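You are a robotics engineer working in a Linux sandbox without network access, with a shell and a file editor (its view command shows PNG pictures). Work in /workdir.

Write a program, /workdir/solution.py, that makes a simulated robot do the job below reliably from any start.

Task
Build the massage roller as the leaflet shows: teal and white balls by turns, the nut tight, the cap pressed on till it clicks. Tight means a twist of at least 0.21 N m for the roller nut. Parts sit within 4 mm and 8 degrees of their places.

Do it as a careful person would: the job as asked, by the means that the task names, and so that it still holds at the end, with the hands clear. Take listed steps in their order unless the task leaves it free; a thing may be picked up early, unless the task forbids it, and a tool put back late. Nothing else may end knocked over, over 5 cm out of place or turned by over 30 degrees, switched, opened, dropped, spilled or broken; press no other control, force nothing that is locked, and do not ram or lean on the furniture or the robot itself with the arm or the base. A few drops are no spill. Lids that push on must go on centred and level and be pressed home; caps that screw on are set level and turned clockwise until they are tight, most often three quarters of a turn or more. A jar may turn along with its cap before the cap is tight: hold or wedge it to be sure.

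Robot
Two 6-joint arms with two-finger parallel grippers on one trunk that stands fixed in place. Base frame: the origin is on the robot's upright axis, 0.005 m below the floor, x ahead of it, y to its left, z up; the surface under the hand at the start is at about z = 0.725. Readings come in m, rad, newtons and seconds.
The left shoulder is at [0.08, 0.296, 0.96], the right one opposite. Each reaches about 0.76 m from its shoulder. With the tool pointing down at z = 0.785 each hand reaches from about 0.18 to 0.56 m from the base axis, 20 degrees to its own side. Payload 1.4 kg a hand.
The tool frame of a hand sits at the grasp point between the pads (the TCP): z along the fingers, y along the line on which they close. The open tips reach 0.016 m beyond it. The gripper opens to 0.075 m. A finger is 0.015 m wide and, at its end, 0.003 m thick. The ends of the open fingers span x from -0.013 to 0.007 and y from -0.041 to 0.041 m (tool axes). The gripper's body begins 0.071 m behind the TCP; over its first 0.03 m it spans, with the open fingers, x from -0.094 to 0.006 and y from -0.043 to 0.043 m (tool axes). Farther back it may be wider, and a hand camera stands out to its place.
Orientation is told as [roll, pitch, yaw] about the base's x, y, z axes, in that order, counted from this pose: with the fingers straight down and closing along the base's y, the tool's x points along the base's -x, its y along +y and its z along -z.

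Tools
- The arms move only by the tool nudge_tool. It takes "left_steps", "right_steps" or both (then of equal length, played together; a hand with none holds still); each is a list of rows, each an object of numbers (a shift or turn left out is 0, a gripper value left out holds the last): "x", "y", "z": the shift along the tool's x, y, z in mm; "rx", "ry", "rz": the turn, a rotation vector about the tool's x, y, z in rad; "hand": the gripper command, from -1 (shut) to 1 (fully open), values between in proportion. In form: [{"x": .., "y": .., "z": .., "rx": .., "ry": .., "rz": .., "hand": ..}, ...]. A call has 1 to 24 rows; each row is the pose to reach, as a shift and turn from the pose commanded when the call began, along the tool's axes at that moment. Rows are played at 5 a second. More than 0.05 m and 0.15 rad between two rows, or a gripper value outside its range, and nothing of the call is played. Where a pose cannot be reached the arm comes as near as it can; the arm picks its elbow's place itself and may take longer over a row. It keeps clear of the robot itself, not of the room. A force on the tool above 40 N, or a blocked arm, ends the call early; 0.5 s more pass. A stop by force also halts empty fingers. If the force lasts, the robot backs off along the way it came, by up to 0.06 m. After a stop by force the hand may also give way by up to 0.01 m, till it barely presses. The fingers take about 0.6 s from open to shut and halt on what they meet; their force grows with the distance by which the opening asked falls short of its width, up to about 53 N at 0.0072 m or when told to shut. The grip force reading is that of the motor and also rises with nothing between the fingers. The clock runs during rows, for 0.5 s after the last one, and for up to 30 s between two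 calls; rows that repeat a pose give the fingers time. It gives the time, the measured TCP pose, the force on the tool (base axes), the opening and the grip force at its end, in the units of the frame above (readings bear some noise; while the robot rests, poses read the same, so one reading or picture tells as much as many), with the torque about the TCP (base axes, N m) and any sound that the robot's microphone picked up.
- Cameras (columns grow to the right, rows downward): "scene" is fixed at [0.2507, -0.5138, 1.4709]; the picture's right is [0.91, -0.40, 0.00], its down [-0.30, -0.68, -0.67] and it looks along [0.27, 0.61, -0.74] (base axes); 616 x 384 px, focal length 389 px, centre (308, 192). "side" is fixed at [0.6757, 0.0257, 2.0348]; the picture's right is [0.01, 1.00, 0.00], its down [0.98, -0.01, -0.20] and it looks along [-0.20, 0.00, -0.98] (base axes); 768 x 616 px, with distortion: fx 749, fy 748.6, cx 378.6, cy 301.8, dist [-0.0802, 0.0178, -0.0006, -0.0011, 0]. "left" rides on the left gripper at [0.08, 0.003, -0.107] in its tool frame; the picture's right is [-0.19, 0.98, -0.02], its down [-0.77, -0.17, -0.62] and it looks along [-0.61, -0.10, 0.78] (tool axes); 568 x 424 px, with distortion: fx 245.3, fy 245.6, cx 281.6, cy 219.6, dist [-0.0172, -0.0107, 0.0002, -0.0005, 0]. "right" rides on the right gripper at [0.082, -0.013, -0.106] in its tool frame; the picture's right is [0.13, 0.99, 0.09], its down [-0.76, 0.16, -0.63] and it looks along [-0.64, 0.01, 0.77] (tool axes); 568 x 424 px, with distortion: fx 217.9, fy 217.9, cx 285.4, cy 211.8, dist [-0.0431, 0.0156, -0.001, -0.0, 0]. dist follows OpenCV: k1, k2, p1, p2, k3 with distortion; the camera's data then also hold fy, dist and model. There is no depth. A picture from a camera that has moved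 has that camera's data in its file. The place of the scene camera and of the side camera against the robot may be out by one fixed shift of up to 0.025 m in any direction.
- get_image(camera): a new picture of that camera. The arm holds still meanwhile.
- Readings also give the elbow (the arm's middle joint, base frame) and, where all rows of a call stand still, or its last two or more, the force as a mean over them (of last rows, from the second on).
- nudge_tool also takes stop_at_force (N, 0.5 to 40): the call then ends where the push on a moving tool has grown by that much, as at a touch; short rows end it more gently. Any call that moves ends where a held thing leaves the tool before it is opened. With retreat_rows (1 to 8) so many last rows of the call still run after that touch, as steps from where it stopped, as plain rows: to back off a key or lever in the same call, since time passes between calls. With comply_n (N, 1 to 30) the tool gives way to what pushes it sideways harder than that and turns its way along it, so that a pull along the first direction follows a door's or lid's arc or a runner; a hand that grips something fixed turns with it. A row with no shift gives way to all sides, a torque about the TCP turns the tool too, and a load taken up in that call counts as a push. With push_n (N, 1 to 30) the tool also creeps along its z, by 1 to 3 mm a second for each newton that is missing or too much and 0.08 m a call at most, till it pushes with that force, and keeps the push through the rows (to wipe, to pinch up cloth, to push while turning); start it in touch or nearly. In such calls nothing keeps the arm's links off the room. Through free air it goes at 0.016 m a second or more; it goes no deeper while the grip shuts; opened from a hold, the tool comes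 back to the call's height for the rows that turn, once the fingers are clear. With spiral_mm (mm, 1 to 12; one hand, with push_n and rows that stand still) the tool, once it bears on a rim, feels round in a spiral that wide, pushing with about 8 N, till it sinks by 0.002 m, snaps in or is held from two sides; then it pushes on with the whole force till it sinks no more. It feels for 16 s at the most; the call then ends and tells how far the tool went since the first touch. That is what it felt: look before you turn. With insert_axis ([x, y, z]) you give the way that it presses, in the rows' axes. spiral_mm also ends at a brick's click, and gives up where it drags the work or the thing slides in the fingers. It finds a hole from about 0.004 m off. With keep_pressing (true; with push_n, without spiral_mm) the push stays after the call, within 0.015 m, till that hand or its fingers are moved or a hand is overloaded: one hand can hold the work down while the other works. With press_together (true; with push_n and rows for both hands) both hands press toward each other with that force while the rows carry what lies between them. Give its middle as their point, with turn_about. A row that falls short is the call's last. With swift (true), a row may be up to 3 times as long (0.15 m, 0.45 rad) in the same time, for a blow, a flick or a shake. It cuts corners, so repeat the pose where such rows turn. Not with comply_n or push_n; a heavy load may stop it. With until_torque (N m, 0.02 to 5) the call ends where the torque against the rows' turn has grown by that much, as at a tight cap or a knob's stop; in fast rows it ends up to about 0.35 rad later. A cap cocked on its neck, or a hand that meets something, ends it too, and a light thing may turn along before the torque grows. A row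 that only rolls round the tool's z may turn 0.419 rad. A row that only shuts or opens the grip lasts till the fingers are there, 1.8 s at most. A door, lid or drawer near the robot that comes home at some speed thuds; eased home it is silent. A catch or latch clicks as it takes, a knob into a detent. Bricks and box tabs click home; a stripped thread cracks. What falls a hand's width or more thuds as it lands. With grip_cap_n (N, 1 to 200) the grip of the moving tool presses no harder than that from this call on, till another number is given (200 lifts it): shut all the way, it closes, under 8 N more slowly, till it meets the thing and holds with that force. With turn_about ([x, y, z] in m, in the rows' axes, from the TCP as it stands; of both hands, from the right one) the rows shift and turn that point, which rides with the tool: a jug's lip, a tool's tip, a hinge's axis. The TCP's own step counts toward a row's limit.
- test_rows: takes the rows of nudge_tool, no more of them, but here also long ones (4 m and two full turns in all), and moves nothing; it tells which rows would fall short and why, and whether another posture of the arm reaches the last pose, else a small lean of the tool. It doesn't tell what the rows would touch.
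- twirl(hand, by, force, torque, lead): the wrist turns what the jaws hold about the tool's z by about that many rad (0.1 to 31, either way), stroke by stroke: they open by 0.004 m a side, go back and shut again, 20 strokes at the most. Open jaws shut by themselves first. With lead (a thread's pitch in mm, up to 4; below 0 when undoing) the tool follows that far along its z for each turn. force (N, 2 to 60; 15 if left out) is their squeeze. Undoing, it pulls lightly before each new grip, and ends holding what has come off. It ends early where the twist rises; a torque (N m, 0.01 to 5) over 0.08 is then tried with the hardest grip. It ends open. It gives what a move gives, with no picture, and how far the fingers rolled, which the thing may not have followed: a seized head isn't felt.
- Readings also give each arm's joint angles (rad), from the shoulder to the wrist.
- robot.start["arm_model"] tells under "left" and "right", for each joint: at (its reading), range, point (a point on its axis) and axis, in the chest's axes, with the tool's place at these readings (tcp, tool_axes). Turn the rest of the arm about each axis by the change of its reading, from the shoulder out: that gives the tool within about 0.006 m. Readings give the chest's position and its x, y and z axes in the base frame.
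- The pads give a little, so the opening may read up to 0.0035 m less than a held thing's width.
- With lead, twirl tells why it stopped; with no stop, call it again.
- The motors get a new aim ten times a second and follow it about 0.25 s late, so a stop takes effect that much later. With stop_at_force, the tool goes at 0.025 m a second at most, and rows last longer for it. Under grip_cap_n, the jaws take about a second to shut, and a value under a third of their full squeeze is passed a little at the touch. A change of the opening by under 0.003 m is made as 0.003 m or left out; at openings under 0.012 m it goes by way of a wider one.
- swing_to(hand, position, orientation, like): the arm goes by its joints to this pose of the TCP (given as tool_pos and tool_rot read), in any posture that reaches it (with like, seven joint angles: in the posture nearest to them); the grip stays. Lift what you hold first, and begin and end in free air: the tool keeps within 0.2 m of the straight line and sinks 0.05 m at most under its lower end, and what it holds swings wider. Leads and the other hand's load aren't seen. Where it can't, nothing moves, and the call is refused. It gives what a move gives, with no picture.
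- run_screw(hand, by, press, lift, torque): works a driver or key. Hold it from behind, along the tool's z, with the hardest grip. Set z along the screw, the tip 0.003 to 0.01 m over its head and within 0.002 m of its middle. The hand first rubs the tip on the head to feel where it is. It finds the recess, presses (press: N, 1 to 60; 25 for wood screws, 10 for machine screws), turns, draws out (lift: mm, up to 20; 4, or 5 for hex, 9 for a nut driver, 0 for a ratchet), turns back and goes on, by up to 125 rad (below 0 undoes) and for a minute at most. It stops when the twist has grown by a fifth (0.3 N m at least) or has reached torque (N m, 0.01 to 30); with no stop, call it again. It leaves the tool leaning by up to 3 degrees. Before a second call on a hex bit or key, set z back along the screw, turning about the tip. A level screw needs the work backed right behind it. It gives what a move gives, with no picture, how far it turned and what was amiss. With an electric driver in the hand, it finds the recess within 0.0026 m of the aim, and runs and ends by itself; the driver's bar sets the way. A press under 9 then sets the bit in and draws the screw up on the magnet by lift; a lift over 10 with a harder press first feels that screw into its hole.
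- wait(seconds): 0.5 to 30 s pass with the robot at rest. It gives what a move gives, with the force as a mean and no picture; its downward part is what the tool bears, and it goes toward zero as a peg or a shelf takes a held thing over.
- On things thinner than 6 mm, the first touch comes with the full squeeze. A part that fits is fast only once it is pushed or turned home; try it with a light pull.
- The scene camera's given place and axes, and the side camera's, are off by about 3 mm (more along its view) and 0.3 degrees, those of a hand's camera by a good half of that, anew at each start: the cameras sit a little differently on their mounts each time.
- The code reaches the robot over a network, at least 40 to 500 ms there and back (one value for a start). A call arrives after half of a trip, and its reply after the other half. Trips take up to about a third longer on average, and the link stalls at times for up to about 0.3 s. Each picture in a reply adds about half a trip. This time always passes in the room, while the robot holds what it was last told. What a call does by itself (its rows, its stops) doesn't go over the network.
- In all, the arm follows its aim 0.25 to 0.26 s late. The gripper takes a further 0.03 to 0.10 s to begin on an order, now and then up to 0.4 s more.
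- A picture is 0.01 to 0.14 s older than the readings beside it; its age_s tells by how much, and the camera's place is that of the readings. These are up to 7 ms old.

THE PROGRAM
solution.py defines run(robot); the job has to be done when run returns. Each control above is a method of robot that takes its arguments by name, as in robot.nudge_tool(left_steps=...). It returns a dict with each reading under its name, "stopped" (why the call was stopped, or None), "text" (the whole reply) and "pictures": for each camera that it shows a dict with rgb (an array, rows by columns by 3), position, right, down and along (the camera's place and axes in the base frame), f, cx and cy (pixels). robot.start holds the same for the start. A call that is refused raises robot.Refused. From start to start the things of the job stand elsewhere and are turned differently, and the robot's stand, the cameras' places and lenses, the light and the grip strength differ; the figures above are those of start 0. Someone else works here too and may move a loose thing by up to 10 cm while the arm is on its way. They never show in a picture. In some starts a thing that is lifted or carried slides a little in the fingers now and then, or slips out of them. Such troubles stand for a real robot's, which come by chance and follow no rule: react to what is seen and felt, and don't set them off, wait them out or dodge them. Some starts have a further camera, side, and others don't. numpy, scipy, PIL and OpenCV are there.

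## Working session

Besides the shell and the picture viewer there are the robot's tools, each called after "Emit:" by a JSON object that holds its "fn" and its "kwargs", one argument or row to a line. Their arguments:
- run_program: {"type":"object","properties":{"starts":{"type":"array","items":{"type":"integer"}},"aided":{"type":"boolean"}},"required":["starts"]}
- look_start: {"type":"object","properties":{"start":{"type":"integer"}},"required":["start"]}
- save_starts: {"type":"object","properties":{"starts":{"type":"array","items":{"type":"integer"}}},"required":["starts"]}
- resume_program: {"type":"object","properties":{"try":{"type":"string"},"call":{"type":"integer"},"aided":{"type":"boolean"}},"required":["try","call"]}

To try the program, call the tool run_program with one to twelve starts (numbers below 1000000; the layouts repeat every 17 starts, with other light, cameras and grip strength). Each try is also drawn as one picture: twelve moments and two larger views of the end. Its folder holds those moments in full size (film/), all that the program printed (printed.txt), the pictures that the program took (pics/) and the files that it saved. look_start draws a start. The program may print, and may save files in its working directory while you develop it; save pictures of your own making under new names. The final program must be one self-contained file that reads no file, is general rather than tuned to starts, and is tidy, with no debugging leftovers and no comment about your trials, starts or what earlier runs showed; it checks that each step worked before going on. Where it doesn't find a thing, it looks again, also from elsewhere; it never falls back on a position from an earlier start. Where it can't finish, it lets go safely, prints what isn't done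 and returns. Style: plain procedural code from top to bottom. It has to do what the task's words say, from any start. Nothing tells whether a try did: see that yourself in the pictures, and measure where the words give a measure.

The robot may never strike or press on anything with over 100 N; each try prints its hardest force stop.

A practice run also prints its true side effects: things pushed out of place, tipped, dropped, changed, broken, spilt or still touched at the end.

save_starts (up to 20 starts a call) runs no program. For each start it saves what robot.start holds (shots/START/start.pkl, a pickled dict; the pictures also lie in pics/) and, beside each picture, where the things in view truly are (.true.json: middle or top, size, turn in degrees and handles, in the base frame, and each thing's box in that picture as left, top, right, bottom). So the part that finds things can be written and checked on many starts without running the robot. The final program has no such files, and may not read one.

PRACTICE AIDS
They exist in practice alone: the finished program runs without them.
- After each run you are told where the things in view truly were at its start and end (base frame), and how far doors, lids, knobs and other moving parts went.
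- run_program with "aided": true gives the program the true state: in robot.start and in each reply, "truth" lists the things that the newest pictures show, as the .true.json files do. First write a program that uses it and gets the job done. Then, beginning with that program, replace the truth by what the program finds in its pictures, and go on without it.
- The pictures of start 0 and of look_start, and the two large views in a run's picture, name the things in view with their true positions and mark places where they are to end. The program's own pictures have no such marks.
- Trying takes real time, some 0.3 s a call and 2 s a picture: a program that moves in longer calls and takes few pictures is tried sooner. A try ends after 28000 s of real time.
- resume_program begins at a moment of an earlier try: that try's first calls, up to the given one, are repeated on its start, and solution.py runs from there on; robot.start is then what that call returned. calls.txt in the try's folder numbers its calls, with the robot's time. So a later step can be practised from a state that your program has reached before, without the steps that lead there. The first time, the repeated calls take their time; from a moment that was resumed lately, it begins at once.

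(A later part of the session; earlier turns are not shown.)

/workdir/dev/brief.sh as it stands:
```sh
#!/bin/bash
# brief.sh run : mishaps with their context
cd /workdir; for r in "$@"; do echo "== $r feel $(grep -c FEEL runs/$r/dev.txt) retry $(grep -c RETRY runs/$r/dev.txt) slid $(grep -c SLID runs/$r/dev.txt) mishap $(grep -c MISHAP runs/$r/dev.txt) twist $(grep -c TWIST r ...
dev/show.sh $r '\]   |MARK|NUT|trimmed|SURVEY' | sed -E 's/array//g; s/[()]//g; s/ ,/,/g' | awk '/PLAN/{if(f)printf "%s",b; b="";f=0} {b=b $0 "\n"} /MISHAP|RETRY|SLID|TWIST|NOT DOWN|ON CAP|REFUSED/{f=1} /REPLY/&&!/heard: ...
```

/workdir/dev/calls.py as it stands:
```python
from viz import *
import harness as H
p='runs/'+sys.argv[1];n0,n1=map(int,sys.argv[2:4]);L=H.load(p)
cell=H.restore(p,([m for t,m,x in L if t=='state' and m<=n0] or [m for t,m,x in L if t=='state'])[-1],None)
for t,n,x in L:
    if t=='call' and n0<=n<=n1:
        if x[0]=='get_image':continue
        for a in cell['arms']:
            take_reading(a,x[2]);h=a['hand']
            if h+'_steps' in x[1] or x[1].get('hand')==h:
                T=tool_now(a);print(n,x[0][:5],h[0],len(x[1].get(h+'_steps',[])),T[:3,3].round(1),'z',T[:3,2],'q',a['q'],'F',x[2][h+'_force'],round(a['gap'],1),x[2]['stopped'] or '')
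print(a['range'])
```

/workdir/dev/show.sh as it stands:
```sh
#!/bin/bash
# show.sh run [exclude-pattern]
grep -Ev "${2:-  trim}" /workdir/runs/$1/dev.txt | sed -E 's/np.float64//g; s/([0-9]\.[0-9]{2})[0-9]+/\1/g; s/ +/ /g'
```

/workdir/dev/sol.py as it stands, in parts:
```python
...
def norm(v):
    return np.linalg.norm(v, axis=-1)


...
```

```bash
cd /workdir && cat src/60_survey.py src/65_plan.py; dev/brief.sh 028_start110 | head -60
```

```text
# ---------------------------------------------------------------- the survey

# Poses of the left hand, mirrored for the right: x and y in the base frame, height, yaw, pitch.
HOME = (280, 400, 200, -0.5, 0.0)
FIRST_LOOKS = [(370, 200, 240, -0.4, 0.0), (340, 140, 250, 0.0, 0.0), (400, 260, 240, -0.7, 0.1),
               (400, 130, 230, -0.5, 0.1), (320, 240, 230, 0.3, 0.2), (310, 150, 230, -0.8, 0.2)]
SURVEY = [(400, 270, 200, -0.9, 0.1), (450, 170, 210, 0.0, 0.2), (350, 130, 190, 0.6, 0.0),
          (270, 60, 190, -0.2, 0.0), (280, 290, 160, 0.0, 0.0), (380, 330, 150, -0.6, 0.45)]


def posture(arm, place):
    x, y, height, yaw, pitch = place
    goal = arm["base"] @ pose(tilted(arm["side"] * yaw, pitch), (x, arm["side"] * y, 0))
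    goal[2, 3] = height
    return reach(arm, goal, 0.04)


def visit(arm, place):
    """Takes an empty hand that is above all parts to one of these poses."""
    q = posture(arm, place)
    return q is not None and follow(arm, joint_path(arm, arm["q"], q), 4, 1)


def find_board(cell):
    for arm in sorted(cell["arms"], key=lambda arm: abs(tool_now(arm)[1, 3])):
        visit(arm, FIRST_LOOKS[0])
    for arm in cell["arms"]:
        for place in FIRST_LOOKS:
            visit(arm, place)
            if look(cell, arm):
                break
    return all(arm["sightings"] for arm in cell["arms"])


def park(cell):
    """Takes both hands out to their own sides, the one farther from the roller first."""
    for arm in sorted(cell["arms"], key=lambda arm: -norm(tool_now(arm)[:2, 3])):
        q = posture(arm, HOME)
        if q is not None and norm(q - arm["q"]) > 0.1 and travel(cell, arm, q):
            hold_here(arm)


def survey(cell):
    """Looks the board over, each time from other places, and notes where the base and the loose parts are."""
    views, random = [], np.random.default_rng(cell["surveys"])
    for arm in cell["arms"]:
        park(cell)
        for place in SURVEY:
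            q = posture(arm, place + min(cell["surveys"], 1) * random.uniform(-1, 1, 5) * (35, 35, 10, 0.3, 0.1))
            if q is not None and clearance(arm, q, 1, obstacles(cell, arm)) > 1 and travel(cell, arm, q, 1):
                views.append(look(cell, arm))
    park(cell)
    cell["surveys"] += 1
    views = [view for view in views + [look_from_above(cell)] if view]
    if views:
        layers = {z: edge_map(views, z) for z in MAP_LEVELS}
        found = find_base(cell, views, likely_poses(layers, "base")[:6])
        cell["loose"] = find_parts(cell, views, layers) if found else []
    note('SURVEY', len(views), len(cell['loose']), [(p['kind'][:2], *p['T'][:3, 3].round().astype(int).tolist(), round(p['T'][2, 2], 1), round(p['support'], 2)) for p in cell['loose']])
    return views


# ---------------------------------------------------------------- choosing a hand and a grip

# Where along its axis a part is gripped, how wide it is there, and the hand's best pitch against it.
GRIPS = {"rod": (43, 8, 1.05), "teal ball": (0, 30.4, 0.45), "white ball": (0, 30.4, 0.45), "disc": (0, 23.6, 0.4),
         "washer": (0, 21.2, 0.3), "nut": (0, 29.5, 0.4), "cap": (0, 17, 0.4)}
SPARE_GAP = 15          # by how much the fingers open wider than what they go round
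HEADINGS = np.arange(-np.pi, np.pi, np.pi / 20)


def bottom(kind):
    return SHAPES[kind]["solids"][0][1]


def grip_pose(part, R):
    """The tool pose with axes R that has the part as deep in the fingers as the ground allows."""
    height, width, _ = GRIPS[part["kind"]]
    spot = apply(part["T"], height * UP)
    tips = vec(*itertools.product((-3, 7), np.array((-0.5, 0.5)) * (width + SPARE_GAP + 6), [15.5]))
    floor = spot[2] - 6.2 if part["kind"] == "disc" else TABLE_Z
    for depth in np.arange(3, 16.1, 0.5):
        T = pose(R, spot - R @ (depth / 4 - 1.5, 0, depth))
        ends = apply(T, tips)
        if (ends[:, 2] > np.maximum(ground_level(ends), floor) + (16 - depth) / 4).all():
            return T
    return None


def unease(arm, q, room):
    """What speaks against a posture: little room round it, a stretched elbow, joints near their ends."""
    spare = np.minimum(q - arm["range"][0], arm["range"][1] - q)
    return (7 / (room + 1)) ** 2 + ((0.12 / spare) ** 2).sum() + (q[4] - np.pi / 2) ** 2 + 8 * max(q[2] - 2.2, 0) ** 2


def misgivings(cell, tool):
    """What speaks against a tool pose for being like those with which a mishap began."""
    changes = [difference(failed, tool) for failed in cell["failed"]]
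    return sum(1 + 4 * np.exp(-(norm(change[3:]) / 0.4) ** 2) for change in changes if norm(change[:3]) < 25)


def ways_to_take(cell, arm, part, pitches):
    """The ways in which a hand can take a loose part, by its pitch against the part's axis."""
    spheres, width = obstacles(cell, arm, part), GRIPS[part["kind"]][1]
    ends = [part["T"]]
    if part["kind"] not in ("disc", "nut", "cap") and part["T"][2, 2] < 0.7:
        ends.append(part["T"] @ pose(FINGERS_DOWN, 0))
    ways = []
    for T, pitch, yaw in itertools.product(ends, pitches, HEADINGS):
        R = T[:3, :3] @ tilted(yaw, pitch)
        if R[2, 2] > -0.15 or reach(arm, pose(R, apply(T, GRIPS[part["kind"]][0] * UP)), 0.01) is None:
            continue
        tool = grip_pose(dict(part, T=T), R)
        q = None if tool is None else reach(arm, tool)
        if q is None or reach(arm, shifted(tool, 50 * UP)) is None:
            continue
        room = min(clearance(arm, q, width + SPARE_GAP, spheres), hand_spacing(tool, width, spheres) + 2)
        if room > 0.5:
            grip = inverse(tool) @ T
            depth = apply(grip, GRIPS[part["kind"]][0] * UP)[2]
            ways.append({"arm": arm, "part": part, "pitch": pitch, "yaw": yaw, "tool": tool, "grip": grip,
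                         "cost": unease(arm, q, room) + depth / 8 + misgivings(cell, tool)})
    return ways


def ways_to_fit(cell, arm, seat, pitch, spheres):
    """The headings at which a hand of this pitch can fit a part, and how low it can follow it."""
    _, width, best_pitch = GRIPS[seat["kind"]]
    resting = {"kind": seat["kind"], "T": resting_pose(seat["kind"], np.eye(3))}
    gripping = grip_pose(resting, tilted(0, pitch))
    entry = seat["mouth"] - bottom(seat["kind"]) - seat["place"][2]
    ways = []
    for yaw in [] if gripping is None else HEADINGS:
        tool = cell["fitted"][0]["T"] @ pose(rot(yaw * UP), seat["place"]) @ inverse(resting["T"]) @ gripping
        q = reach(arm, shifted(tool, (entry + 25) * UP))
        if q is None:
            continue
        options = []
        for drop in np.arange(0, entry - 9, 6) if "ball" in seat["kind"] else [5]:
            low = reach(arm, shifted(tool, drop * UP))
            if low is not None and hand_spacing(shifted(tool, drop * UP), width, spheres) > 1:
                room = clearance(arm, low, width + 5, spheres)
                options += [(unease(arm, q, room / 1.5) + drop / 40, drop)] * int(room > 1.5)
        if options:
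            cost, drop = min(options)
            ways.append({"seat": seat, "heading": yaw, "drop": drop, "cost": cost + 6 * (pitch - best_pitch) ** 2})
    return ways


def plan(cell, seats):
    """The best way to take a loose part straight to one of these seats, or None."""
    plans = []
    for arm in cell["arms"]:
        arm["offset"], spheres, fits = np.zeros(6), obstacles(cell, arm), {}
        for part in cell["loose"]:
            fitting = [k for k, seat in enumerate(seats) if seat["kind"] == part["kind"]]
            steepest = 1.0 if part["T"][2, 2] > 0.95 and part["kind"] != "rod" else 1.5
            for take in ways_to_take(cell, arm, part, np.arange(0.15, steepest, 0.15)) if fitting else []:
                for k in fitting:
                    if (k, take["pitch"]) not in fits:
                        fits[k, take["pitch"]] = ways_to_fit(cell, arm, seats[k], take["pitch"], spheres)
                    plans += [{**take, **fit, "cost": take["cost"] + fit["cost"]} for fit in fits[k, take["pitch"]]
                              if part["kind"] != "disc" or abs(wrap(fit["heading"] - take["yaw"], np.pi / 2)) < 0.01]
    return min(plans, key=lambda way: way["cost"], default=None)


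def way_to_set_down(arm, kind, grip, spheres, random):
    """A free spot, picked at random, where a part in this grip can be set down upright or on its side."""
    spot, pitch = random.uniform((-145, -225, 0), (40, 225, 0)), np.arctan2(-grip[0, 2], -grip[2, 2])
    upright = 0 < pitch < 1.45 if kind == "rod" else abs(pitch) < 1.1
    heading = np.arctan2(*(spot - apply(arm["base"], arm["shoulder"]))[1::-1]) + random.normal()
    R = tilted(heading, pitch if upright else pitch - np.sign(pitch) * np.pi / 2)
    T = shifted(resting_pose(kind, R @ grip[:3, :3]), spot)
    tool = T @ inverse(grip)
    q = reach(arm, tool)
    if q is None or reach(arm, shifted(tool, 40 * UP)) is None or spacing(beads_at(kind, T), spheres) < 9:
        return None
    room = clearance(arm, q, GRIPS[kind][1] + SPARE_GAP, spheres)
    if room < 1.5 or apply(tool, FINGER[0][0])[:, 2].min() < -3:
        return None
    return {"rest": T, "cost": unease(arm, q, room) + 3 * (not upright)}


def needed_for(cell, seats):
    return [part for part in cell["loose"] if any(seat["kind"] == part["kind"] for seat in seats)]


def plan_relay(cell, seats):
    """A way to set a part down elsewhere, or turned over, so that it can be taken to its seat from there."""
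    random, plans, tried = np.random.default_rng(cell["surveys"]), [], 0
    takes = [take for arm in cell["arms"] for part in needed_for(cell, seats)
             for take in ways_to_take(cell, arm, part, np.arange(-3.0, 3.2, 0.15))]
    for take in random.choice(takes, 3000) if takes else []:
        arm, part = take["arm"], take["part"]
        put = way_to_set_down(arm, part["kind"], take["grip"], obstacles(cell, arm, part), random)
        if put:
            onward = plan(dict(cell, fitted=everything_but(cell, part), loose=[dict(part, T=put["rest"])]), seats)
            plans += [{**take, **put, "cost": take["cost"] + put["cost"] + onward["cost"]}] if onward else []
            tried += 1
        if len(plans) == 25 or tried == 120:
            break
    return min(plans, key=lambda way: way["cost"], default=None)


def plan_strokes(cell, nut):
    """The hand, its pitch and the headings between which it can turn the nut farthest in one stroke."""
    options = []
    for arm, pitch in itertools.product(cell["arms"], (0.3, 0.45, 0.6, 0.75, 0.9, 1.05)):
        spheres, costs = obstacles(cell, arm, nut), []
        for heading in HEADINGS:
            tool = grip_pose(nut, tilted(heading, pitch))
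            q = reach(arm, tool)
            free = q is not None and reach(arm, shifted(tool, 15 * UP)) is not None
            room = clearance(arm, q, GRIPS["nut"][1] + SPARE_GAP, spheres) if free else 0
            costs.append(unease(arm, q, room + 5) if room > 1.5 else np.inf)
        for first, count in itertools.product(range(len(HEADINGS) - 15), (5, 10, 15)):
            cost = max(costs[first:first + count + 1]) + 45 / count + 2 * pitch
            options.append((cost, {"arm": arm, "pitch": pitch, "from": HEADINGS[first + count], "to": HEADINGS[first]}))
    cost, strokes = min(options, key=lambda option: option[0])
    return strokes if cost < np.inf else None


def watch_posture(cell, arm, target, sweep=()):
    """Joint angles from which this arm sees the target from another side than the working hand does.

    It keeps clear of the other arm as that rises, sinks and goes through the postures in sweep.
    """
    worker = arm["other"]
    spheres = np.vstack([obstacles(cell, arm)] + [arm_beads(worker, worker["q"]) + (0, 0, z, 30) for z in (-60, 30)]
                        + [arm_beads(worker, q) + (0, 0, -30, 40) for q in sweep])
    own_ray = target - (tool_now(worker) @ worker["mount"])[:3, 3]
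    small = [part["T"][:3, 3] for part in held_parts(cell) if part["kind"] == "cap"]    # one finger can hide it
    ring = circle(target + 3 * UP, UP, 7, 8)
    options = []
    for yaw, dip, pitch, far in itertools.product(HEADINGS, (0.55, 0.75), (0.2, 0.45, 0.7), (215, 240, 265, 290, 320, 360)):
        R = tilted(yaw, pitch)
        eye = target - far * rot(yaw * UP) @ (np.cos(dip), 0, -np.sin(dip))
        square = abs(np.sin(yaw - np.arctan2(own_ray[1], own_ray[0])))
        q = reach(arm, pose(R, eye - R @ arm["mount"][:3, 3])) if square > 0.5 and 0.9 < dip + pitch < 1.3 else None
        room = -1 if q is None else clearance(arm, q, 75, spheres)
        if room > 14:
            hidden = np.any([hides(SHAPES[part["kind"]], part["T"], ring, eye, 1) for part in cell["fitted"]], 0).mean()
            for spot in [spot for centre in small for spot in circle(centre, unit(eye - target), 7, 6)]:
                ray = np.c_[np.linspace(spot, spot + 40 * unit(eye - target), 20), np.ones(20)]
                hidden += 0.5 * (hand_spacing(tool_now(worker), worker["gap"], ray) < 0)
            options.append((unease(arm, q, room - 10) + (far / 150 / square) ** 2 + 12 * hidden, q))
    return min(options, key=lambda option: option[0], default=(0, None))[1]
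== 028_start110 feel 0 retry 0 slid 1 mishap 12 twist 0 oncap 0 [482 1172] MARK part cpu 589
[112 221] PLAN 'right', 'rod', [ 78.98, 134.42, 53.35], 1.0, [-20.7, -20.7, 66. ], [0.75, 1.41, 0.94, 5., 2.33]
[115 228] pick 50 0.70 [-0. -0.64 -0.05] 135 True
[117 230] pick 28 0.67 [0.01 0.11 0.01] 129 True
[119 233] pick 0 0.61 [0.06 0.41 0.06] 143 True
[120 234] gap 6.5 [-0.66 0.17 1.29]
[121 237] REPLY nudge_tool stopped in row 7 right hand: the held thing left the tool; the commanded pose is now the measured one
[123 238] MISHAP
[154 297] PLAN 'left', 'rod', [ 89.04, 156.74, 53.14], 1.0, [-20.7, -20.7, 66. ], [1.05, 0.31, 0.47, 5., 1.58]
[157 334] pick 50 0.63 [-1.08 -1.83 -0.17] 0 True
[159 337] pick 28 0.65 [-2.94 0.4 -0.45] 15 True
[161 340] pick 0 0.67 [-1.16 0.41 -0.29] 65 True
[162 341] gap 6.8 [2.45 0.26 0.1 ]
[167 354] SLID 0.68 0.55 [-4.22 0.67 3.65 0. 0.01 -0. ]
[182 369] entered [ 0.41 0.29 -7.16]
[189 377] SITS rod 0.55 [0.49 0.28 0.18]
[194 390] PLAN None
[194 390] MISHAP
[223 443] PLAN None
[223 443] MISHAP
[250 519] PLAN None
[250 519] MISHAP
[279 599] PLAN None
[279 599] MISHAP
[308 682] PLAN None
[308 682] MISHAP
[337 766] PLAN None
[337 766] MISHAP
[366 847] PLAN None
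[366 847] MISHAP
[395 927] PLAN None
[395 927] MISHAP
[424 1008] PLAN None
[424 1008] MISHAP
[453 1090] PLAN None
[453 1090] MISHAP
[482 1172] PLAN None
[482 1172] MISHAP
```

```bash
cd /workdir && ls runs/028_start110 runs/028_start110/film | head -40; grep SURVEY runs/028_start110/dev.txt | sed -n '2,3p' | sed -E 's/np.float64//g' | cut -c1-900; grep -c "held thing left" runs/0*/dev.txt | grep -v ':0'
```

```text
runs/028_start110:
calls.txt
dev.txt
film
film.png
log.pkl
pics
printed.txt
solution.py

runs/028_start110/film:
00_0s.png
01_35s.png
02_121s.png
03_173s.png
04_279s.png
05_394s.png
06_582s.png
07_762s.png
08_894s.png
09_1008s.png
10_1172s.png
11_1254s.png
[154 297] SURVEY 13 18 [('di', 120, -214, 15, (1.0), (0.61)), ('te', -33, -150, 15, (1.0), (0.84)), ('te', -141, -221, 14, (1.0), (0.83)), ('te', -141, 54, 14, (1.0), (0.83)), ('te', -101, 152, 15, (1.0), (0.82)), ('te', -153, -141, 15, (1.0), (0.81)), ('te', -48, 165, 15, (1.0), (0.78)), ('wh', -145, -53, 14, (1.0), (0.8)), ('wh', -49, -89, 15, (1.0), (0.78)), ('wh', -70, -294, 7, (1.0), (0.75)), ('wh', -46, 90, 15, (1.0), (0.72)), ('wh', -48, 226, 14, (1.0), (0.67)), ('wh', -131, 230, 14, (1.0), (0.67)), ('ca', -4, -208, 9, (1.0), (0.72)), ('wa', 0, -115, 4, (1.0), (0.78)), ('nu', 27, -158, 11, (1.0), (0.69)), ('ro', 89, 157, 53, (1.0), (0.62)), ('ro', 175, 179, 45, (1.0), (0.34))]
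[223 443] SURVEY 13 17 [('di', 120, -214, 15, (1.0), (0.62)), ('te', -141, 54, 15, (1.0), (0.86)), ('te', -33, -150, 15, (1.0), (0.82)), ('te', -153, -141, 15, (1.0), (0.81)), ('te', -101, 152, 14, (1.0), (0.81)), ('te', -141, -221, 14, (1.0), (0.81)), ('te', -48, 165, 15, (1.0), (0.8)), ('wh', -145, -53, 14, (1.0), (0.78)), ('wh', -49, -89, 15, (1.0), (0.76)), ('wh', -46, 90, 15, (1.0), (0.74)), ('wh', -70, -294, 6, (1.0), (0.72)), ('wh', -131, 230, 14, (1.0), (0.71)), ('wh', -48, 225, 14, (1.0), (0.68)), ('ca', -4, -208, 9, (1.0), (0.72)), ('wa', 0, -115, 4, (1.0), (0.76)), ('nu', 27, -158, 11, (1.0), (0.69)), ('ro', 118, 102, 4, (0.0), (0.68))]
runs/028_start100/dev.txt:2
runs/028_start103/dev.txt:1
runs/028_start110/dev.txt:1
runs/028_start25/dev.txt:1
```

View /workdir/runs/028_start110/film.png

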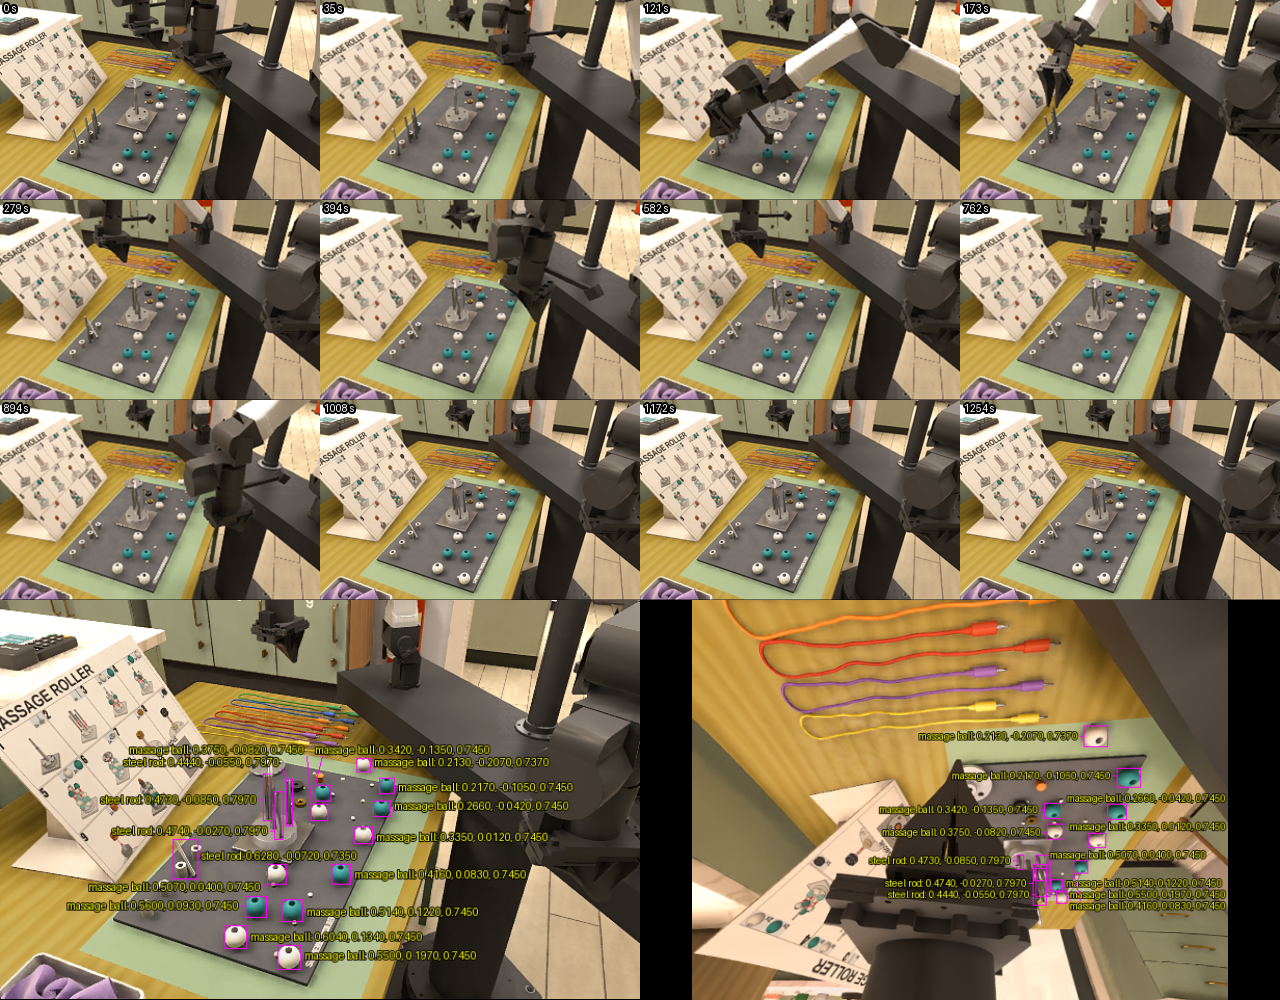

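```bash
cd /workdir && dev/brief.sh 028_start103 028_start25 | head -90
```

```text
== 028_start103 feel 9 retry 6 slid 7 mishap 5 twist 0 oncap 0 [1273 2265] MARK part cpu 279
[257 472] PLAN 'left', 'teal ball', [-131.92, 6.54, 14.63], 1.0, [ 20.7, -20.7, 42.1], [ 0.6, -0.79, -0.79, 78., 3.67]
[259 482] pick 50 0.79 [-0.74 0.76 -0.1 ] 176 True
[261 484] pick 28 0.65 [-0.09 -0.41 0.03] 124 False
[264 489] pick 0 0.58 [-0.96 1.5 -0.32] 104 False
[265 491] gap 27.79 [ 2.07 -0.56 -0.23]
[270 502] SLID 0.66 0.47 [-2.13 -0.15 2.19 0. -0. 0. ]
[280 512] entered [-1.18 0.97 -6.67]
[285 518] SITS teal ball 0.80 [-0.1 0.18 0.55]
[289 529] PLAN 'right', 'white ball', [-221.49, -155.15, 6.26], 1.0, [20.7, 20.7, 42.1], [ 0.6, 2.2, 0.79, 78., 4.25]
[291 538] pick 50 0.65 [ 0.38 0.18 -0.01] 169 True
[293 540] pick 28 0.59 [ 0.34 -0.34 -0.05] 129 True
[295 543] pick 0 0.65 [-0.14 -1.07 -0.13] 94 False
[296 545] gap 27.09 [ 0.71 -0.05 0.24]
[313 570] SLID 0.45 0.34 [ 1.25 0.65 -1.69 -0. 0. -0. ]
[313 570] entered [-4.04 -1.58 -8.05]
[318 576] SITS white ball 0.61 [-0.63 0.26 0.37]
[538 954] PLAN 'left', 'teal ball', [ -68.74, -213.61, 14.89], 1.0, [ 20.7, -20.7, 96.7], [ 0.75, -0.63, -0.79, 24., 2.77]
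[541 964] pick 50 0.72 [-0.47 0.34 -0.07] 127 True
[543 967] pick 28 0.60 [-0.5 0.43 -0.11] 119 False
[545 970] pick 0 0.51 [-0.75 -0.18 -0.16] 84 False
[546 972] gap 27.3 [ 0.46 1.05 -0.34]
[551 983] SLID 0.66 0.52 [-2.16 0. 1.4 -0. 0. -0. ]
[564 997] FEEL [ 26.06 -23.6 118.16]
[566 1003] RETRY [ 26.87 -26.25 118.09] [ 23.43 -21.56 118.98]
[589 1025] entered [-2.41 2.27 -8.8 ]
[595 1032] SITS teal ball 0.82 [-0.05 0.68 0.13]
[599 1043] PLAN 'right', 'white ball', [-139.98, 232.01, 14.12], 1.0, [20.7, 20.7, 96.7], [ 0.75, 0.47, 0.79, 24., 3.12]
[602 1053] pick 50 0.69 [-0.01 0.12 0.01] 101 False
[604 1056] pick 28 0.47 [-6.24 1.15 -0.78] 74 False
[606 1058] pick 0 0.50 [ 0.66 -0.61 0.08] 51 False
[607 1060] gap 27.09 [ 3.17 -0.59 1.35]
[612 1072] SLID 0.64 0.52 [-3.34 0.13 3.35 0. -0. 0. ]
[627 1089] entered [ -0.42 -1.28 -10.59]
[631 1093] SITS white ball 0.71 [-0.07 -0. -0.5 ]
[675 1170] PLAN 'right', 'washer', [-92.22, 36.1, 4.17], 1.0, [ 0., 0., 135.], [0.45, 1.26, 0.79, 5., 5.39]
[677 1176] pick 50 0.71 [-0.42 -0.12 -0.02] 149 True
[679 1178] pick 28 0.73 [-0.03 -0.03 -0. ] 140 True
[681 1181] pick 0 0.69 [0.13 0.67 0.08] 119 True
[682 1183] gap 20.40 [-1.31 0.55 1.07]
[683 1185] REPLY nudge_tool stopped in row 9 right hand: the held thing left the tool; the commanded pose is now the measured one
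[685 1187] MISHAP
[714 1243] PLAN 'left', 'washer', [-149.85, 36.51, 5.32], 1.0, [ 0., 0., 135.], [ 0.45, -0.63, -0.47, 5., 4.89]
[716 1262] pick 50 0.25 [ 3.16 -0.5 0.2 ] 211 True
[717 1264] MISHAP
[748 1321] PLAN 'right', 'washer', [-149.95, 35.87, 5.12], 1.0, [ 0., 0., 135.], [0.45, 0.79, 0.79, 5., 6.04]
[750 1340] pick 50 0.34 [2.29 2.92 0.26] 177 False
[752 1343] pick 28 0.32 [0.29 0.53 0.05] 152 True
[753 1345] MISHAP
[782 1398] PLAN 'right', 'washer', [ 23.92, -320.63, -3.36], 1.0, [ 0., 0., 135.], [ 0.6, -1.57, 0.16, 5., 7.85]
[785 1418] pick 50 0.25 [ 2.64 -0.43 0.05] 83 True
[786 1421] MISHAP
[816 1478] PLAN 'right', 'washer', [-150.27, 34.41, 9.1 ], 0.91, [ 0., 0., 135.], [0.45, 1.57, 0.79, 5., 6.23]
[818 1500] pick 50 0.43 [-0.12 1.76 0.07] 116 True
[820 1503] pick 28 0.39 [-0.04 0.26 0.01] 94 False
[823 1507] pick 0 0.35 [ 0.2 -0.19 -0.01] 74 False
[824 1509] gap 20.40 [ 1.66 -4.53 -0.36]
[835 1527] FEEL [ -0.82 1.4 172.71]
[837 1533] RETRY [ 0.78 1.91 172.33] [ 0.22 -0.07 166.38]
[843 1538] SLID 0.59 0.39 [ 4.02 0.61 2.3 -0.01 -0.2 0. ]
[851 1547] FEEL [ -1.52 -1.11 169.55]
[853 1552] RETRY [ -1.31 0.63 169.4 ] [ 0.32 0.19 166.39]
[879 1581] FEEL [ -1.91 0.61 169.67]
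[881 1587] RETRY [ -1.63 0.86 169.41] [ 0.65 0.55 166.47]
[898 1604] FEEL [ 0.18 -2.83 169.44]
[903 1610] entered [ 4.18 0.2 -6.56]
[914 1622] SITS washer 0.24 [-0.89 -0.7 -2.39]
[948 1689] SITS washer 0.31 [-1.14 0.13 -2.45]
[948 1689] MISHAP
[1273 2265] PLAN 'right', 'cap', [ -25.16, -283.25, 0.73], 1.0, [ 0., 0., 165.3], [0.45, 0., 0.63, 5., 3.37]
[1275 2270] pick 50 0.76 [ 0.6 -0.44 0.04] 163 True
[1277 2272] pick 28 0.74 [-0.24 0.49 -0.02] 131 True
[1280 2276] pick 0 0.48 [-4.54 2.48 -0.5 ] 69 True
[1281 2278] gap 15.4 [ 4.92 0.44 -4.51]
[1292 2297] FEEL [ 0.71 0.42 170.01]
[1294 2302] RETRY [ 1.21 0.75 170. ] [ 0.09 0.77 166.28]
[1307 2315] SLID 0.39 0.30 [-0.92 -0.24 1.43 0. 0. 0. ]
[1315 2325] FEEL [ -1.82 -0.46 169.6 ]
[1317 2330] RETRY [ -2.18 0.41 169.19] [ 0.11 0.8 166.31]
[1323 2335] SLID 0.68 0.38 [-2.68 -0.22 4.68 -0. -0. -0. ]
[1332 2343] entered [-1.53 0.35 -7.27]
[1337 2350] REPLY nudge_tool heard: snap
[1342 2355] SITS cap 0.74 [-0.96 -0.19 -0.29]
== 028_start25 feel 3 retry 3 slid 1 mishap 5 twist 0 oncap 0 [1220 2252] MARK part cpu 413
[113 222] PLAN 'right', 'rod', [ 77.1, 134.22, 53.76], 1.0, [-20.7, -20.7, 66. ], [1.05, 1.41, 1.1, 5., 2.27]
[116 229] pick 50 0.68 [ 1.84 -0.87 -0.1 ] 104 True
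[118 232] pick 28 0.72 [0. 0.45 0.09] 108 True
[120 234] pick 0 0.63 [-0.14 -0.31 -0.13] 107 True
[121 236] gap 6.5 [-0.58 -0.44 -0.45]
[122 238] REPLY nudge_tool stopped in row 6 right hand: the held thing left the tool; the commanded pose is now the measured one
```

```bash
cd /workdir && dev/brief.sh 028_start25 | head -70; python dev/calls.py 028_start110 116 124; python dev/calls.py 028_start25 117 125
```

```text
== 028_start25 feel 3 retry 3 slid 1 mishap 5 twist 0 oncap 0 [1220 2252] MARK part cpu 413
[113 222] PLAN 'right', 'rod', [ 77.1, 134.22, 53.76], 1.0, [-20.7, -20.7, 66. ], [1.05, 1.41, 1.1, 5., 2.27]
[116 229] pick 50 0.68 [ 1.84 -0.87 -0.1 ] 104 True
[118 232] pick 28 0.72 [0. 0.45 0.09] 108 True
[120 234] pick 0 0.63 [-0.14 -0.31 -0.13] 107 True
[121 236] gap 6.5 [-0.58 -0.44 -0.45]
[122 238] REPLY nudge_tool stopped in row 6 right hand: the held thing left the tool; the commanded pose is now the measured one
[124 240] MISHAP
[196 391] PLAN 'left', 'rod', [ 30.88, 102.86, 3.53], 6.12e-17, [ 0.99, 0.11, -0., -130.88, 7.25, 3.9 ], [2.25, 0., 9., 0., 9.62]
[199 406] pick 50 0.48 [ 0.23 -0.87 -0.02] 111 True
[201 408] pick 28 0.47 [-0.75 -1.12 -0.12] 102 True
[203 411] pick 0 0.56 [ 0.07 -0.57 -0.03] 87 True
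[204 412] gap 6.5 [ 1.28 -2.05 0.5 ]
[205 415] SET DOWN [ 0.99 0.11 -0. -130.88 7.25 3.9 ]
[207 420] SLID 0.50 0.41 [-3.37 0.37 -1.11 -0. -0. -0. ]
[211 428] MISHAP
[376 770] PLAN 'right', 'white ball', [-48.95, -89.1, 14.67], 1.0, [20.7, 20.7, 42.1], [ 0.45, 1.57, 0.79, 78., 3.66]
[378 777] pick 50 0.11 [-0.25 -0.31 -0.02] 219 False
[379 779] MISHAP
[510 1032] PLAN 'right', 'teal ball', [ -32.81, -149.92, 14.9 ], 1.0, [20.7, 20.7, 69.4], [ 0.3, 0.94, 0.79, 48., 2.98]
[512 1041] pick 50 0.74 [-0.43 -0.07 -0.02] 282 True
[514 1044] pick 28 0.68 [ 0.08 -0.02 0. ] 227 True
[516 1046] pick 0 0.62 [-0.24 -0.29 -0.04] 171 True
[517 1048] gap 29.0 [ 2.13 -0.71 -0.22]
[531 1069] FEEL [ 18.97 22.65 117.54]
[533 1075] RETRY [ 22.52 22.71 117.29] [ 18.5 21.44 118.98]
[553 1095] FEEL [ 16.52 19.82 117.64]
[555 1100] RETRY [ 19.58 21.15 117.1 ] [ 18.15 21.35 118.97]
[568 1112] FEEL [ 16.49 21.74 117.4 ]
[570 1117] RETRY [ 18.01 23.31 117.25] [ 17.97 21.35 118.97]
[588 1132] entered [ 1.27 -3.8 -6.54]
[593 1137] SITS teal ball 0.79 [-0.75 -0.53 0.32]
[759 1407] PLAN 'right', 'white ball', [ -70., -293.65, 6.34], 1.0, [ 0., -0., 1., -103.03, -51.28, 13.9 ], [-0.6, 1.1, 9., 0., 4.69]
[761 1433] pick 50 0.63 [-0.42 0.24 0. ] 124 True
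[763 1436] pick 28 0.58 [-0.22 -0.12 0. ] 95 True
[766 1440] pick 0 0.59 [ 0.3 0.22 -0. ] 67 True
[767 1442] REPLY nudge_tool stops so far: 1, the hardest at 40 N | stopped in row 2 right hand: the force on the tool passed its limit at 40 N the readings are from after
[768 1442] REPLY swing_to stops so far: 1, the hardest at 40 N
[769 1443] REPLY swing_to stops so far: 1, the hardest at 40 N
[769 1443] gap 37.6 [-2.29 1.49 3.29]
[770 1445] REPLY nudge_tool stops so far: 1, the hardest at 40 N
[771 1448] REPLY nudge_tool stops so far: 1, the hardest at 40 N
[771 1448] MISHAP
[772 1452] REPLY nudge_tool stops so far: 1, the hardest at 40 N
[773 1453] REPLY swing_to stops so far: 1, the hardest at 40 N
[774 1456] REPLY nudge_tool stops so far: 1, the hardest at 40 N
[776 1461] REPLY nudge_tool stops so far: 1, the hardest at 40 N
[778 1464] REPLY nudge_tool stops so far: 1, the hardest at 40 N
[780 1468] REPLY nudge_tool stops so far: 1, the hardest at 40 N
[782 1472] REPLY nudge_tool stops so far: 1, the hardest at 40 N
[784 1475] REPLY nudge_tool stops so far: 1, the hardest at 40 N
[786 1478] REPLY nudge_tool stops so far: 1, the hardest at 40 N
[787 1479] REPLY swing_to stops so far: 1, the hardest at 40 N
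[788 1482] REPLY nudge_tool stops so far: 1, the hardest at 40 N
[790 1486] REPLY nudge_tool stops so far: 1, the hardest at 40 N
[792 1489] REPLY nudge_tool stops so far: 1, the hardest at 40 N
[794 1492] REPLY nudge_tool stops so far: 1, the hardest at 40 N
[796 1495] REPLY nudge_tool stops so far: 1, the hardest at 40 N
[798 1498] REPLY nudge_tool stops so far: 1, the hardest at 40 N
[800 1502] REPLY nudge_tool stops so far: 1, the hardest at 40 N
[801 1502] REPLY swing_to stops so far: 1, the hardest at 40 N
[802 1502] PLAN 'right', 'white ball', [ -69.45, -293.68, 6.38], 1.0, [ -0., -0., 1., -96.03, 65.53, 13.9 ], [-0.6, 0.63, 9., 0., 8.23]
[803 1537] REPLY nudge_tool stops so far: 1, the hardest at 40 N
[804 1537] pick 50 0.67 [ 0.28 -0.1 -0. ] 102 True
[805 1539] REPLY nudge_tool stops so far: 1, the hardest at 40 N
[806 1539] pick 28 0.60 [ 0.04 -0.05 -0. ] 86 True
[807 1542] REPLY nudge_tool stops so far: 1, the hardest at 40 N
[808 1542] pick 0 0.54 [ 0.18 0.04 -0. ] 89 True
[809 1544] REPLY nudge_tool stops so far: 1, the hardest at 40 N
[809 1544] gap 26.59 [-7.55 -5.8 12.12]
116 nudge r 8 [ 75.7 130.4 121.8] z [ 0.1   0.67 -0.73] q [ 0.45  1.06  0.86  0.48  1.48 -0.08] F [5.0, 2.3, 2.3] 22.6 
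118 nudge r 9 [ 77.1 130.2  96.3] z [ 0.1   0.67 -0.73] q [ 0.44  1.09  0.92  0.4   1.48 -0.08] F [0.8, 0.6, 2.4] 22.6 
120 nudge r 3 [ 77.5 130.2  97.3] z [ 0.11  0.67 -0.73] q [ 0.44  1.08  0.92  0.41  1.49 -0.08] F [4.7, 2.0, 0.8] 6.5 
121 nudge r 11 [ 78.3 131.6 160. ] z [ 0.1   0.68 -0.73] q [ 0.44  1.04  0.75  0.6   1.48 -0.08] F [-1.3, -0.3, -0.7] 0.0 stopped in row 7 (right hand): the held thing left the tool; the commanded pose is now the measured one
122 swing r 0 [ 77.9 131.7 160.1] z [ 0.1   0.68 -0.73] q [ 0.44  1.04  0.75  0.6   1.48 -0.08] F [-0.1, 0.7, -0.8] 0.0 
123 swing l 0 [-460.6  168.1  198.2] z [ 0.   -0.01 -1.  ] q [-0.29  0.02  2.    1.14  1.54 -0.8 ] F [0.1, 0.0, -0.1] 75.0 
124 nudge r 24 [ 114.6 -367.8  200.4] z [ 0.  0. -1.] q [-0.24  0.04  1.99  1.13  1.6  -0.75] F [5.7, -0.6, 1.9] 0.0 
[[-2.58 -1.54  0.03 -1.54  0.03 -2.06]
 [ 3.02  2.06  3.05  1.54  3.11  2.06]]
117 nudge r 8 [ 76.9 129.7 123.7] z [ 0.13  0.86 -0.5 ] q [ 0.43  0.86  1.41 -0.17  1.44 -0.05] F [1.2, -0.2, 3.9] 22.6 
119 nudge r 9 [ 77.6 130.4  95.5] z [ 0.13  0.85 -0.5 ] q [ 0.43  0.92  1.43 -0.24  1.45 -0.05] F [1.6, 0.3, 4.1] 22.6 
121 nudge r 3 [ 77.8 130.6  96.2] z [ 0.13  0.86 -0.5 ] q [ 0.43  0.92  1.43 -0.24  1.44 -0.05] F [1.0, 0.1, -0.1] 6.5 
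122 nudge r 11 [ 79.3 132.5 156.2] z [ 0.13  0.86 -0.49] q [ 0.43  0.82  1.37 -0.09  1.44 -0.05] F [-1.2, -0.6, -0.4] 0.0 stopped in row 6 (right hand): the held thing left the tool; the commanded pose is now the measured one
123 swing r 0 [ 78.8 132.6 156. ] z [ 0.13  0.86 -0.49] q [ 0.43  0.82  1.37 -0.09  1.44 -0.05] F [-0.3, -0.2, -0.1] 0.0 
124 swing l 0 [-464.5  166.5  199. ] z [ 0.   -0.01 -1.  ] q [-0.3   0.01  2.    1.15  1.54 -0.8 ] F [-0.6, -0.3, -0.2] 75.0 
125 nudge r 24 [ 115.6 -373.   199.5] z [-0. -0. -1.] q [-0.26  0.04  1.98  1.15  1.6  -0.76] F [5.7, 0.3, 1.2] 0.0 
[[-2.58 -1.54  0.03 -1.54  0.03 -2.06]
 [ 3.02  2.06  3.05  1.54  3.11  2.06]]
```

```bash
cd /workdir && cat dev/z.py dev/t27.py | head -70; cat dev/harness.py
```

```text
from viz import *
import harness as H
V={v['n']:v for v in H.views('runs/'+sys.argv[1])};p=eval(sys.argv[2]);h=float(sys.argv[3]);ims=[]
for n in map(int,sys.argv[4:]):
    for m in(n-1,n):
        v=H.full(V[m]);print(m,v['camera'],v['T'][:3,3].round(),v['score'])
        ims.append(zoom(v,p,h,130/h,[circle(vec(*p),UP,3.9,12)],text=m,gain=1.2))
mont(ims,6,'v/a.png')
from viz import *
import harness as H,time
p='runs/'+sys.argv[1]
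L=H.load(p);V={v['n']:v for v in H.views(p)}
ims=[]
for n in map(int,sys.argv[2:]):
    st=([x for t,m,x in L if t=='state' and m<=n] or [x for t,m,x in L if t=='state'][:1])[-1]
    ims.append(over(H.full(V[n]),st['fitted']+st['loose']))
mont(ims,3,'v/a.png')
"""recording wrapper for development runs"""
import os;os.environ['OMP_NUM_THREADS']=os.environ['OPENBLAS_NUM_THREADS']='1'
import pickle,time,sys,re,traceback
import numpy as np,cv2
cv2.setNumThreads(1)
np.set_printoptions(suppress=True,linewidth=200,precision=2)
KNOWN=re.compile(r'^(time_s|(left|right)_|chest |(left|right) joints allow)')
class Rec:
    def __init__(s,robot,n=0):
        s._r=robot;s.start=robot.start;s.Refused=robot.Refused;s.n=n;s.t=0;s.f=open('log.pkl','wb');s.txt=open('dev.txt','w')
    def note(s,*a):print('[%d %.0f]'%(s.n,s.t),*a,file=s.txt,flush=True)
    def put(s,tag,x):pickle.dump((tag,s.n,x),s.f);s.f.flush()
    def __getattr__(s,name):
        def call(**kw):
            s.n+=1
            try:r=getattr(s._r,name)(**kw)
            except s.Refused as e:s.note('REFUSED',name,e);raise
            s.t=r.get('time_s',s.t);s.put('call',(name,kw,{k:v for k,v in r.items() if k!='pictures'}))
            extra=[l for l in r['text'].split('\n') if l.strip() and not KNOWN.match(l)]
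            if extra and name!='get_image':s.note('REPLY',name,' | '.join(extra)[:400])
            return r
        return call
def small(v):
    return {k:x for k,x in v.items() if k not in('rgb','grey','free')}|{'free':cv2.imencode('.png',v['free'])[1]}
def state(cell):
    return {**{k:v for k,v in cell.items() if k not in('robot','views')},'arms':[{k:v for k,v in a.items() if k not in('robot','other')} for a in cell['arms']]}
def attach(sol,robot,n=0):
    R=Rec(robot,n);sol.note=R.note;sol.put=R.put
    def wrap(name):
        f=getattr(sol,name)
        def g(*a,**k):
            v=f(*a,**k)
            if v:v['n']=R.n;R.put('view',small(v))
            else:R.note('no view',name)
            return v
        setattr(sol,name,g)
    wrap('look');wrap('look_from_above')
    sol.mark=lambda cell,tag='':(R.note('MARK',tag,'cpu %.0f'%time.process_time()),R.put('state',state(cell)))
    return R
def load(path):
    out=[]
    with open(path+'/log.pkl','rb') as f:
        while True:
            try: out.append(pickle.load(f))
            except Exception: return out
def full(v):
    v=dict(v);v['rgb']=np.float32(cv2.imread(v['file'])[...,::-1]);v['grey']=v['rgb']@np.float32([.3,.5,.2]);v['free']=cv2.imdecode(v['free'],0);return v
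def views(path):
    import glob
    L=load(path);N=[n for t,n,x in L if t=='call' and x[0]=='get_image'];F=sorted(glob.glob(path+'/pics/*.png'),key=lambda f:int(os.path.basename(f).split('_')[0]))
    F=dict(zip(N,F[-len(N):]));return [dict(x,file=F[n]) for t,n,x in L if t=='view']
def restore(path,n,R):
    cell=[x for t,m,x in load(path) if t=='state' and m==n][-1];cell['robot']=R
    for a,b in zip(cell['arms'],cell['arms'][::-1]):a['robot']=R;a['other']=b
    return cell
def replay(sol,path,cell):
    import glob,json
    L=load(path);C=[(n,x) for t,n,x in L if t=='call'];N=[n for n,x in C if x[0]=='get_image']
    F=dict(zip(N,sorted(glob.glob(path+'/pics/*.png'),key=lambda f:int(os.path.basename(f).split('_')[0]))[-len(N):]));out=[]
    class Fake:
        def get_image(s,camera):
            j=json.load(open(F[n][:-4]+'.json'));j['rgb']=cv2.imread(F[n])[...,::-1];return {'pictures':{camera:j}}
    cell['robot']=Fake()
    for n,x in C:
        if x[0]!='get_image':[sol.take_reading(a,x[2]) for a in cell['arms']]
        elif x[1]['camera']!='scene':out.append(dict(sol.look(cell,cell['arms'][x[1]['camera']=='right']),n=n))
    return out
```

```bash
cd /workdir && ls runs | tr '\n' ' '; echo; grep -B6 -A3 "held thing left" runs/028_start100/dev.txt | grep -v trim | sed -E 's/np.float64//g; s/([0-9]\.[0-9]{2})[0-9]+/\1/g; s/ +/ /g' | cut -c1-200; for r in runs/02*; do [ -f $r/dev.txt ] && echo $r $(grep -c SLID $r/dev.txt) $(grep -c "held thing" $r/dev.txt) $(grep -c ' gap ' $r/dev.txt); done
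```

```text
002_start0 003_start0 004_start0 005_start0 005_start1 005_start2 006_start0 007_start0 008_start2 009_start2 010_start10 010_start12 010_start3 010_start5 011_start3 011_start6 012_start6 012_start8 013_start8 014_start8 015_start8 016_start8 017_start8 018_start8 019_start8 020_start8 021_start8 022_start1 022_start2 022_start4 023_start1 023_start10 023_start12 023_start16 023_start2 023_start4 023_start5 023_start9 024_start12 024_start4 025_start11 025_start13 025_start14 025_start15 025_start20 025_start22 025_start23 025_start25 025_start29 025_start7 028_start100 028_start102 028_start103 028_start109 028_start110 028_start113 028_start22 028_start25 
[187 486] pick 50 0.57 [-0.7 0.36 -0.08] 82 True
[189 489] pick 28 0.45 [-0.97 1.86 -0.35] 110 True
[191 492] pick 0 0.46 [0.29 0.01 0.05] 93 True
[192 493] gap 6.7 [0.19 0.16 0.48]
[193 496] REPLY nudge_tool stopped in row 6 (left hand): the held thing left the tool; the commanded pose is now the measured one
[195 497] MISHAP
[195 497] travel left 14.1 0.09
[198 505] travel left 15.0 0.0
--
[301 742] pick 50 0.60 [-1.92 -1.87 -0.17] 18 True
[303 744] pick 28 0.66 [1.79 1.28 0.26] 59 True
[305 747] pick 0 0.55 [-0.59 0.34 -0.22] 75 True
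[306 749] gap 6.7 [-0.95 -0.73 0.3 ]
[307 751] REPLY nudge_tool stopped in row 6 (left hand): the held thing left the tool; the commanded pose is now the measured one
[309 753] MISHAP
[309 753] travel left 15.0 0.0
[311 758] travel left 15.0 0.0
runs/020_start8 2 0 4
runs/021_start8 0 0 1
runs/022_start1 1 0 4
runs/022_start2 0 0 4
runs/022_start4 2 0 5
runs/023_start1 5 0 20
runs/023_start10 1 0 20
runs/023_start12 0 0 5
runs/023_start16 0 0 20
runs/023_start2 3 0 20
runs/023_start4 7 0 21
runs/023_start5 2 0 22
runs/023_start9 2 0 20
runs/024_start12 0 0 3
runs/024_start4 1 0 3
runs/025_start11 1 0 20
runs/025_start13 0 0 20
runs/025_start14 0 0 20
runs/025_start15 2 0 20
runs/025_start20 0 0 20
runs/025_start22 0 0 12
runs/025_start23 0 0 5
runs/025_start25 0 0 0
runs/025_start29 2 0 20
runs/025_start7 0 0 20
runs/028_start100 2 2 29
runs/028_start102 2 0 26
runs/028_start103 7 1 22
runs/028_start109 0 0 4
runs/028_start110 1 1 4
runs/028_start113 1 0 18
runs/028_start22 0 0 20
runs/028_start25 1 1 24
```

```bash
cd /workdir && cat > dev/t70.py <<'E'
import glob,re,numpy as np
for f in sorted(glob.glob('runs/02*/dev.txt')):
    out=[];kind=None;first=False;k=0
    for l in open(f):
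        if 'PLAN' in l:
            m=re.search(r"'(left|right)', '([a-z ]+)'",l);kind=m and m.group(2)
        if '] gap ' in l: first=True;k+=1;cnt=0
        if '  held' in l: cnt+=1
        if 'SLID' in l:
            v=np.array(re.search(r'\[([^\[\]]*)\]\s*$',l).group(1).split(),float)
            out.append('%d%s:%.1f%s'%(k,kind[:2],np.linalg.norm(v[:3]),'' if cnt<=1 else '*'))
        if 'held thing' in l: out.append('%d%s:OUT'%(k,kind[:2]))
    if out:print(f.split('/')[1],' '.join(out))
E
python dev/t70.py
```

```text
020_start8 1ca:3.5 2ca:4.1
022_start1 4ca:0.8
022_start4 1di:8.7 4ca:1.5*
023_start1 7wh:2.8 8te:1.1 11te:2.6 15te:0.5 20ca:0.9
023_start10 20ca:2.6
023_start2 5te:2.0 8te:1.0 20ca:0.5
023_start4 3ro:7.2 5te:4.1 7wh:1.3* 13te:3.8 14wh:2.9* 20ca:1.1 20ca:2.1*
023_start5 2ro:4.9 9wh:1.9
023_start9 3ro:6.1 3ro:3.7*
024_start4 2te:9.6
025_start11 2ro:9.1*
025_start15 3ro:4.1 16wh:4.6
025_start29 9te:3.2 12te:5.2*
028_start100 4ro:OUT 5ro:8.1 6ro:OUT 23wh:4.6*
028_start102 9te:1.9 21wh:1.2
028_start103 7te:3.1 8wh:2.2* 15te:2.6 16wh:4.7 18wa:OUT 19wa:4.7* 22ca:1.7* 22ca:5.4*
028_start110 3ro:OUT 4ro:5.6
028_start113 12te:1.0*
028_start25 3ro:OUT 5ro:3.6
```

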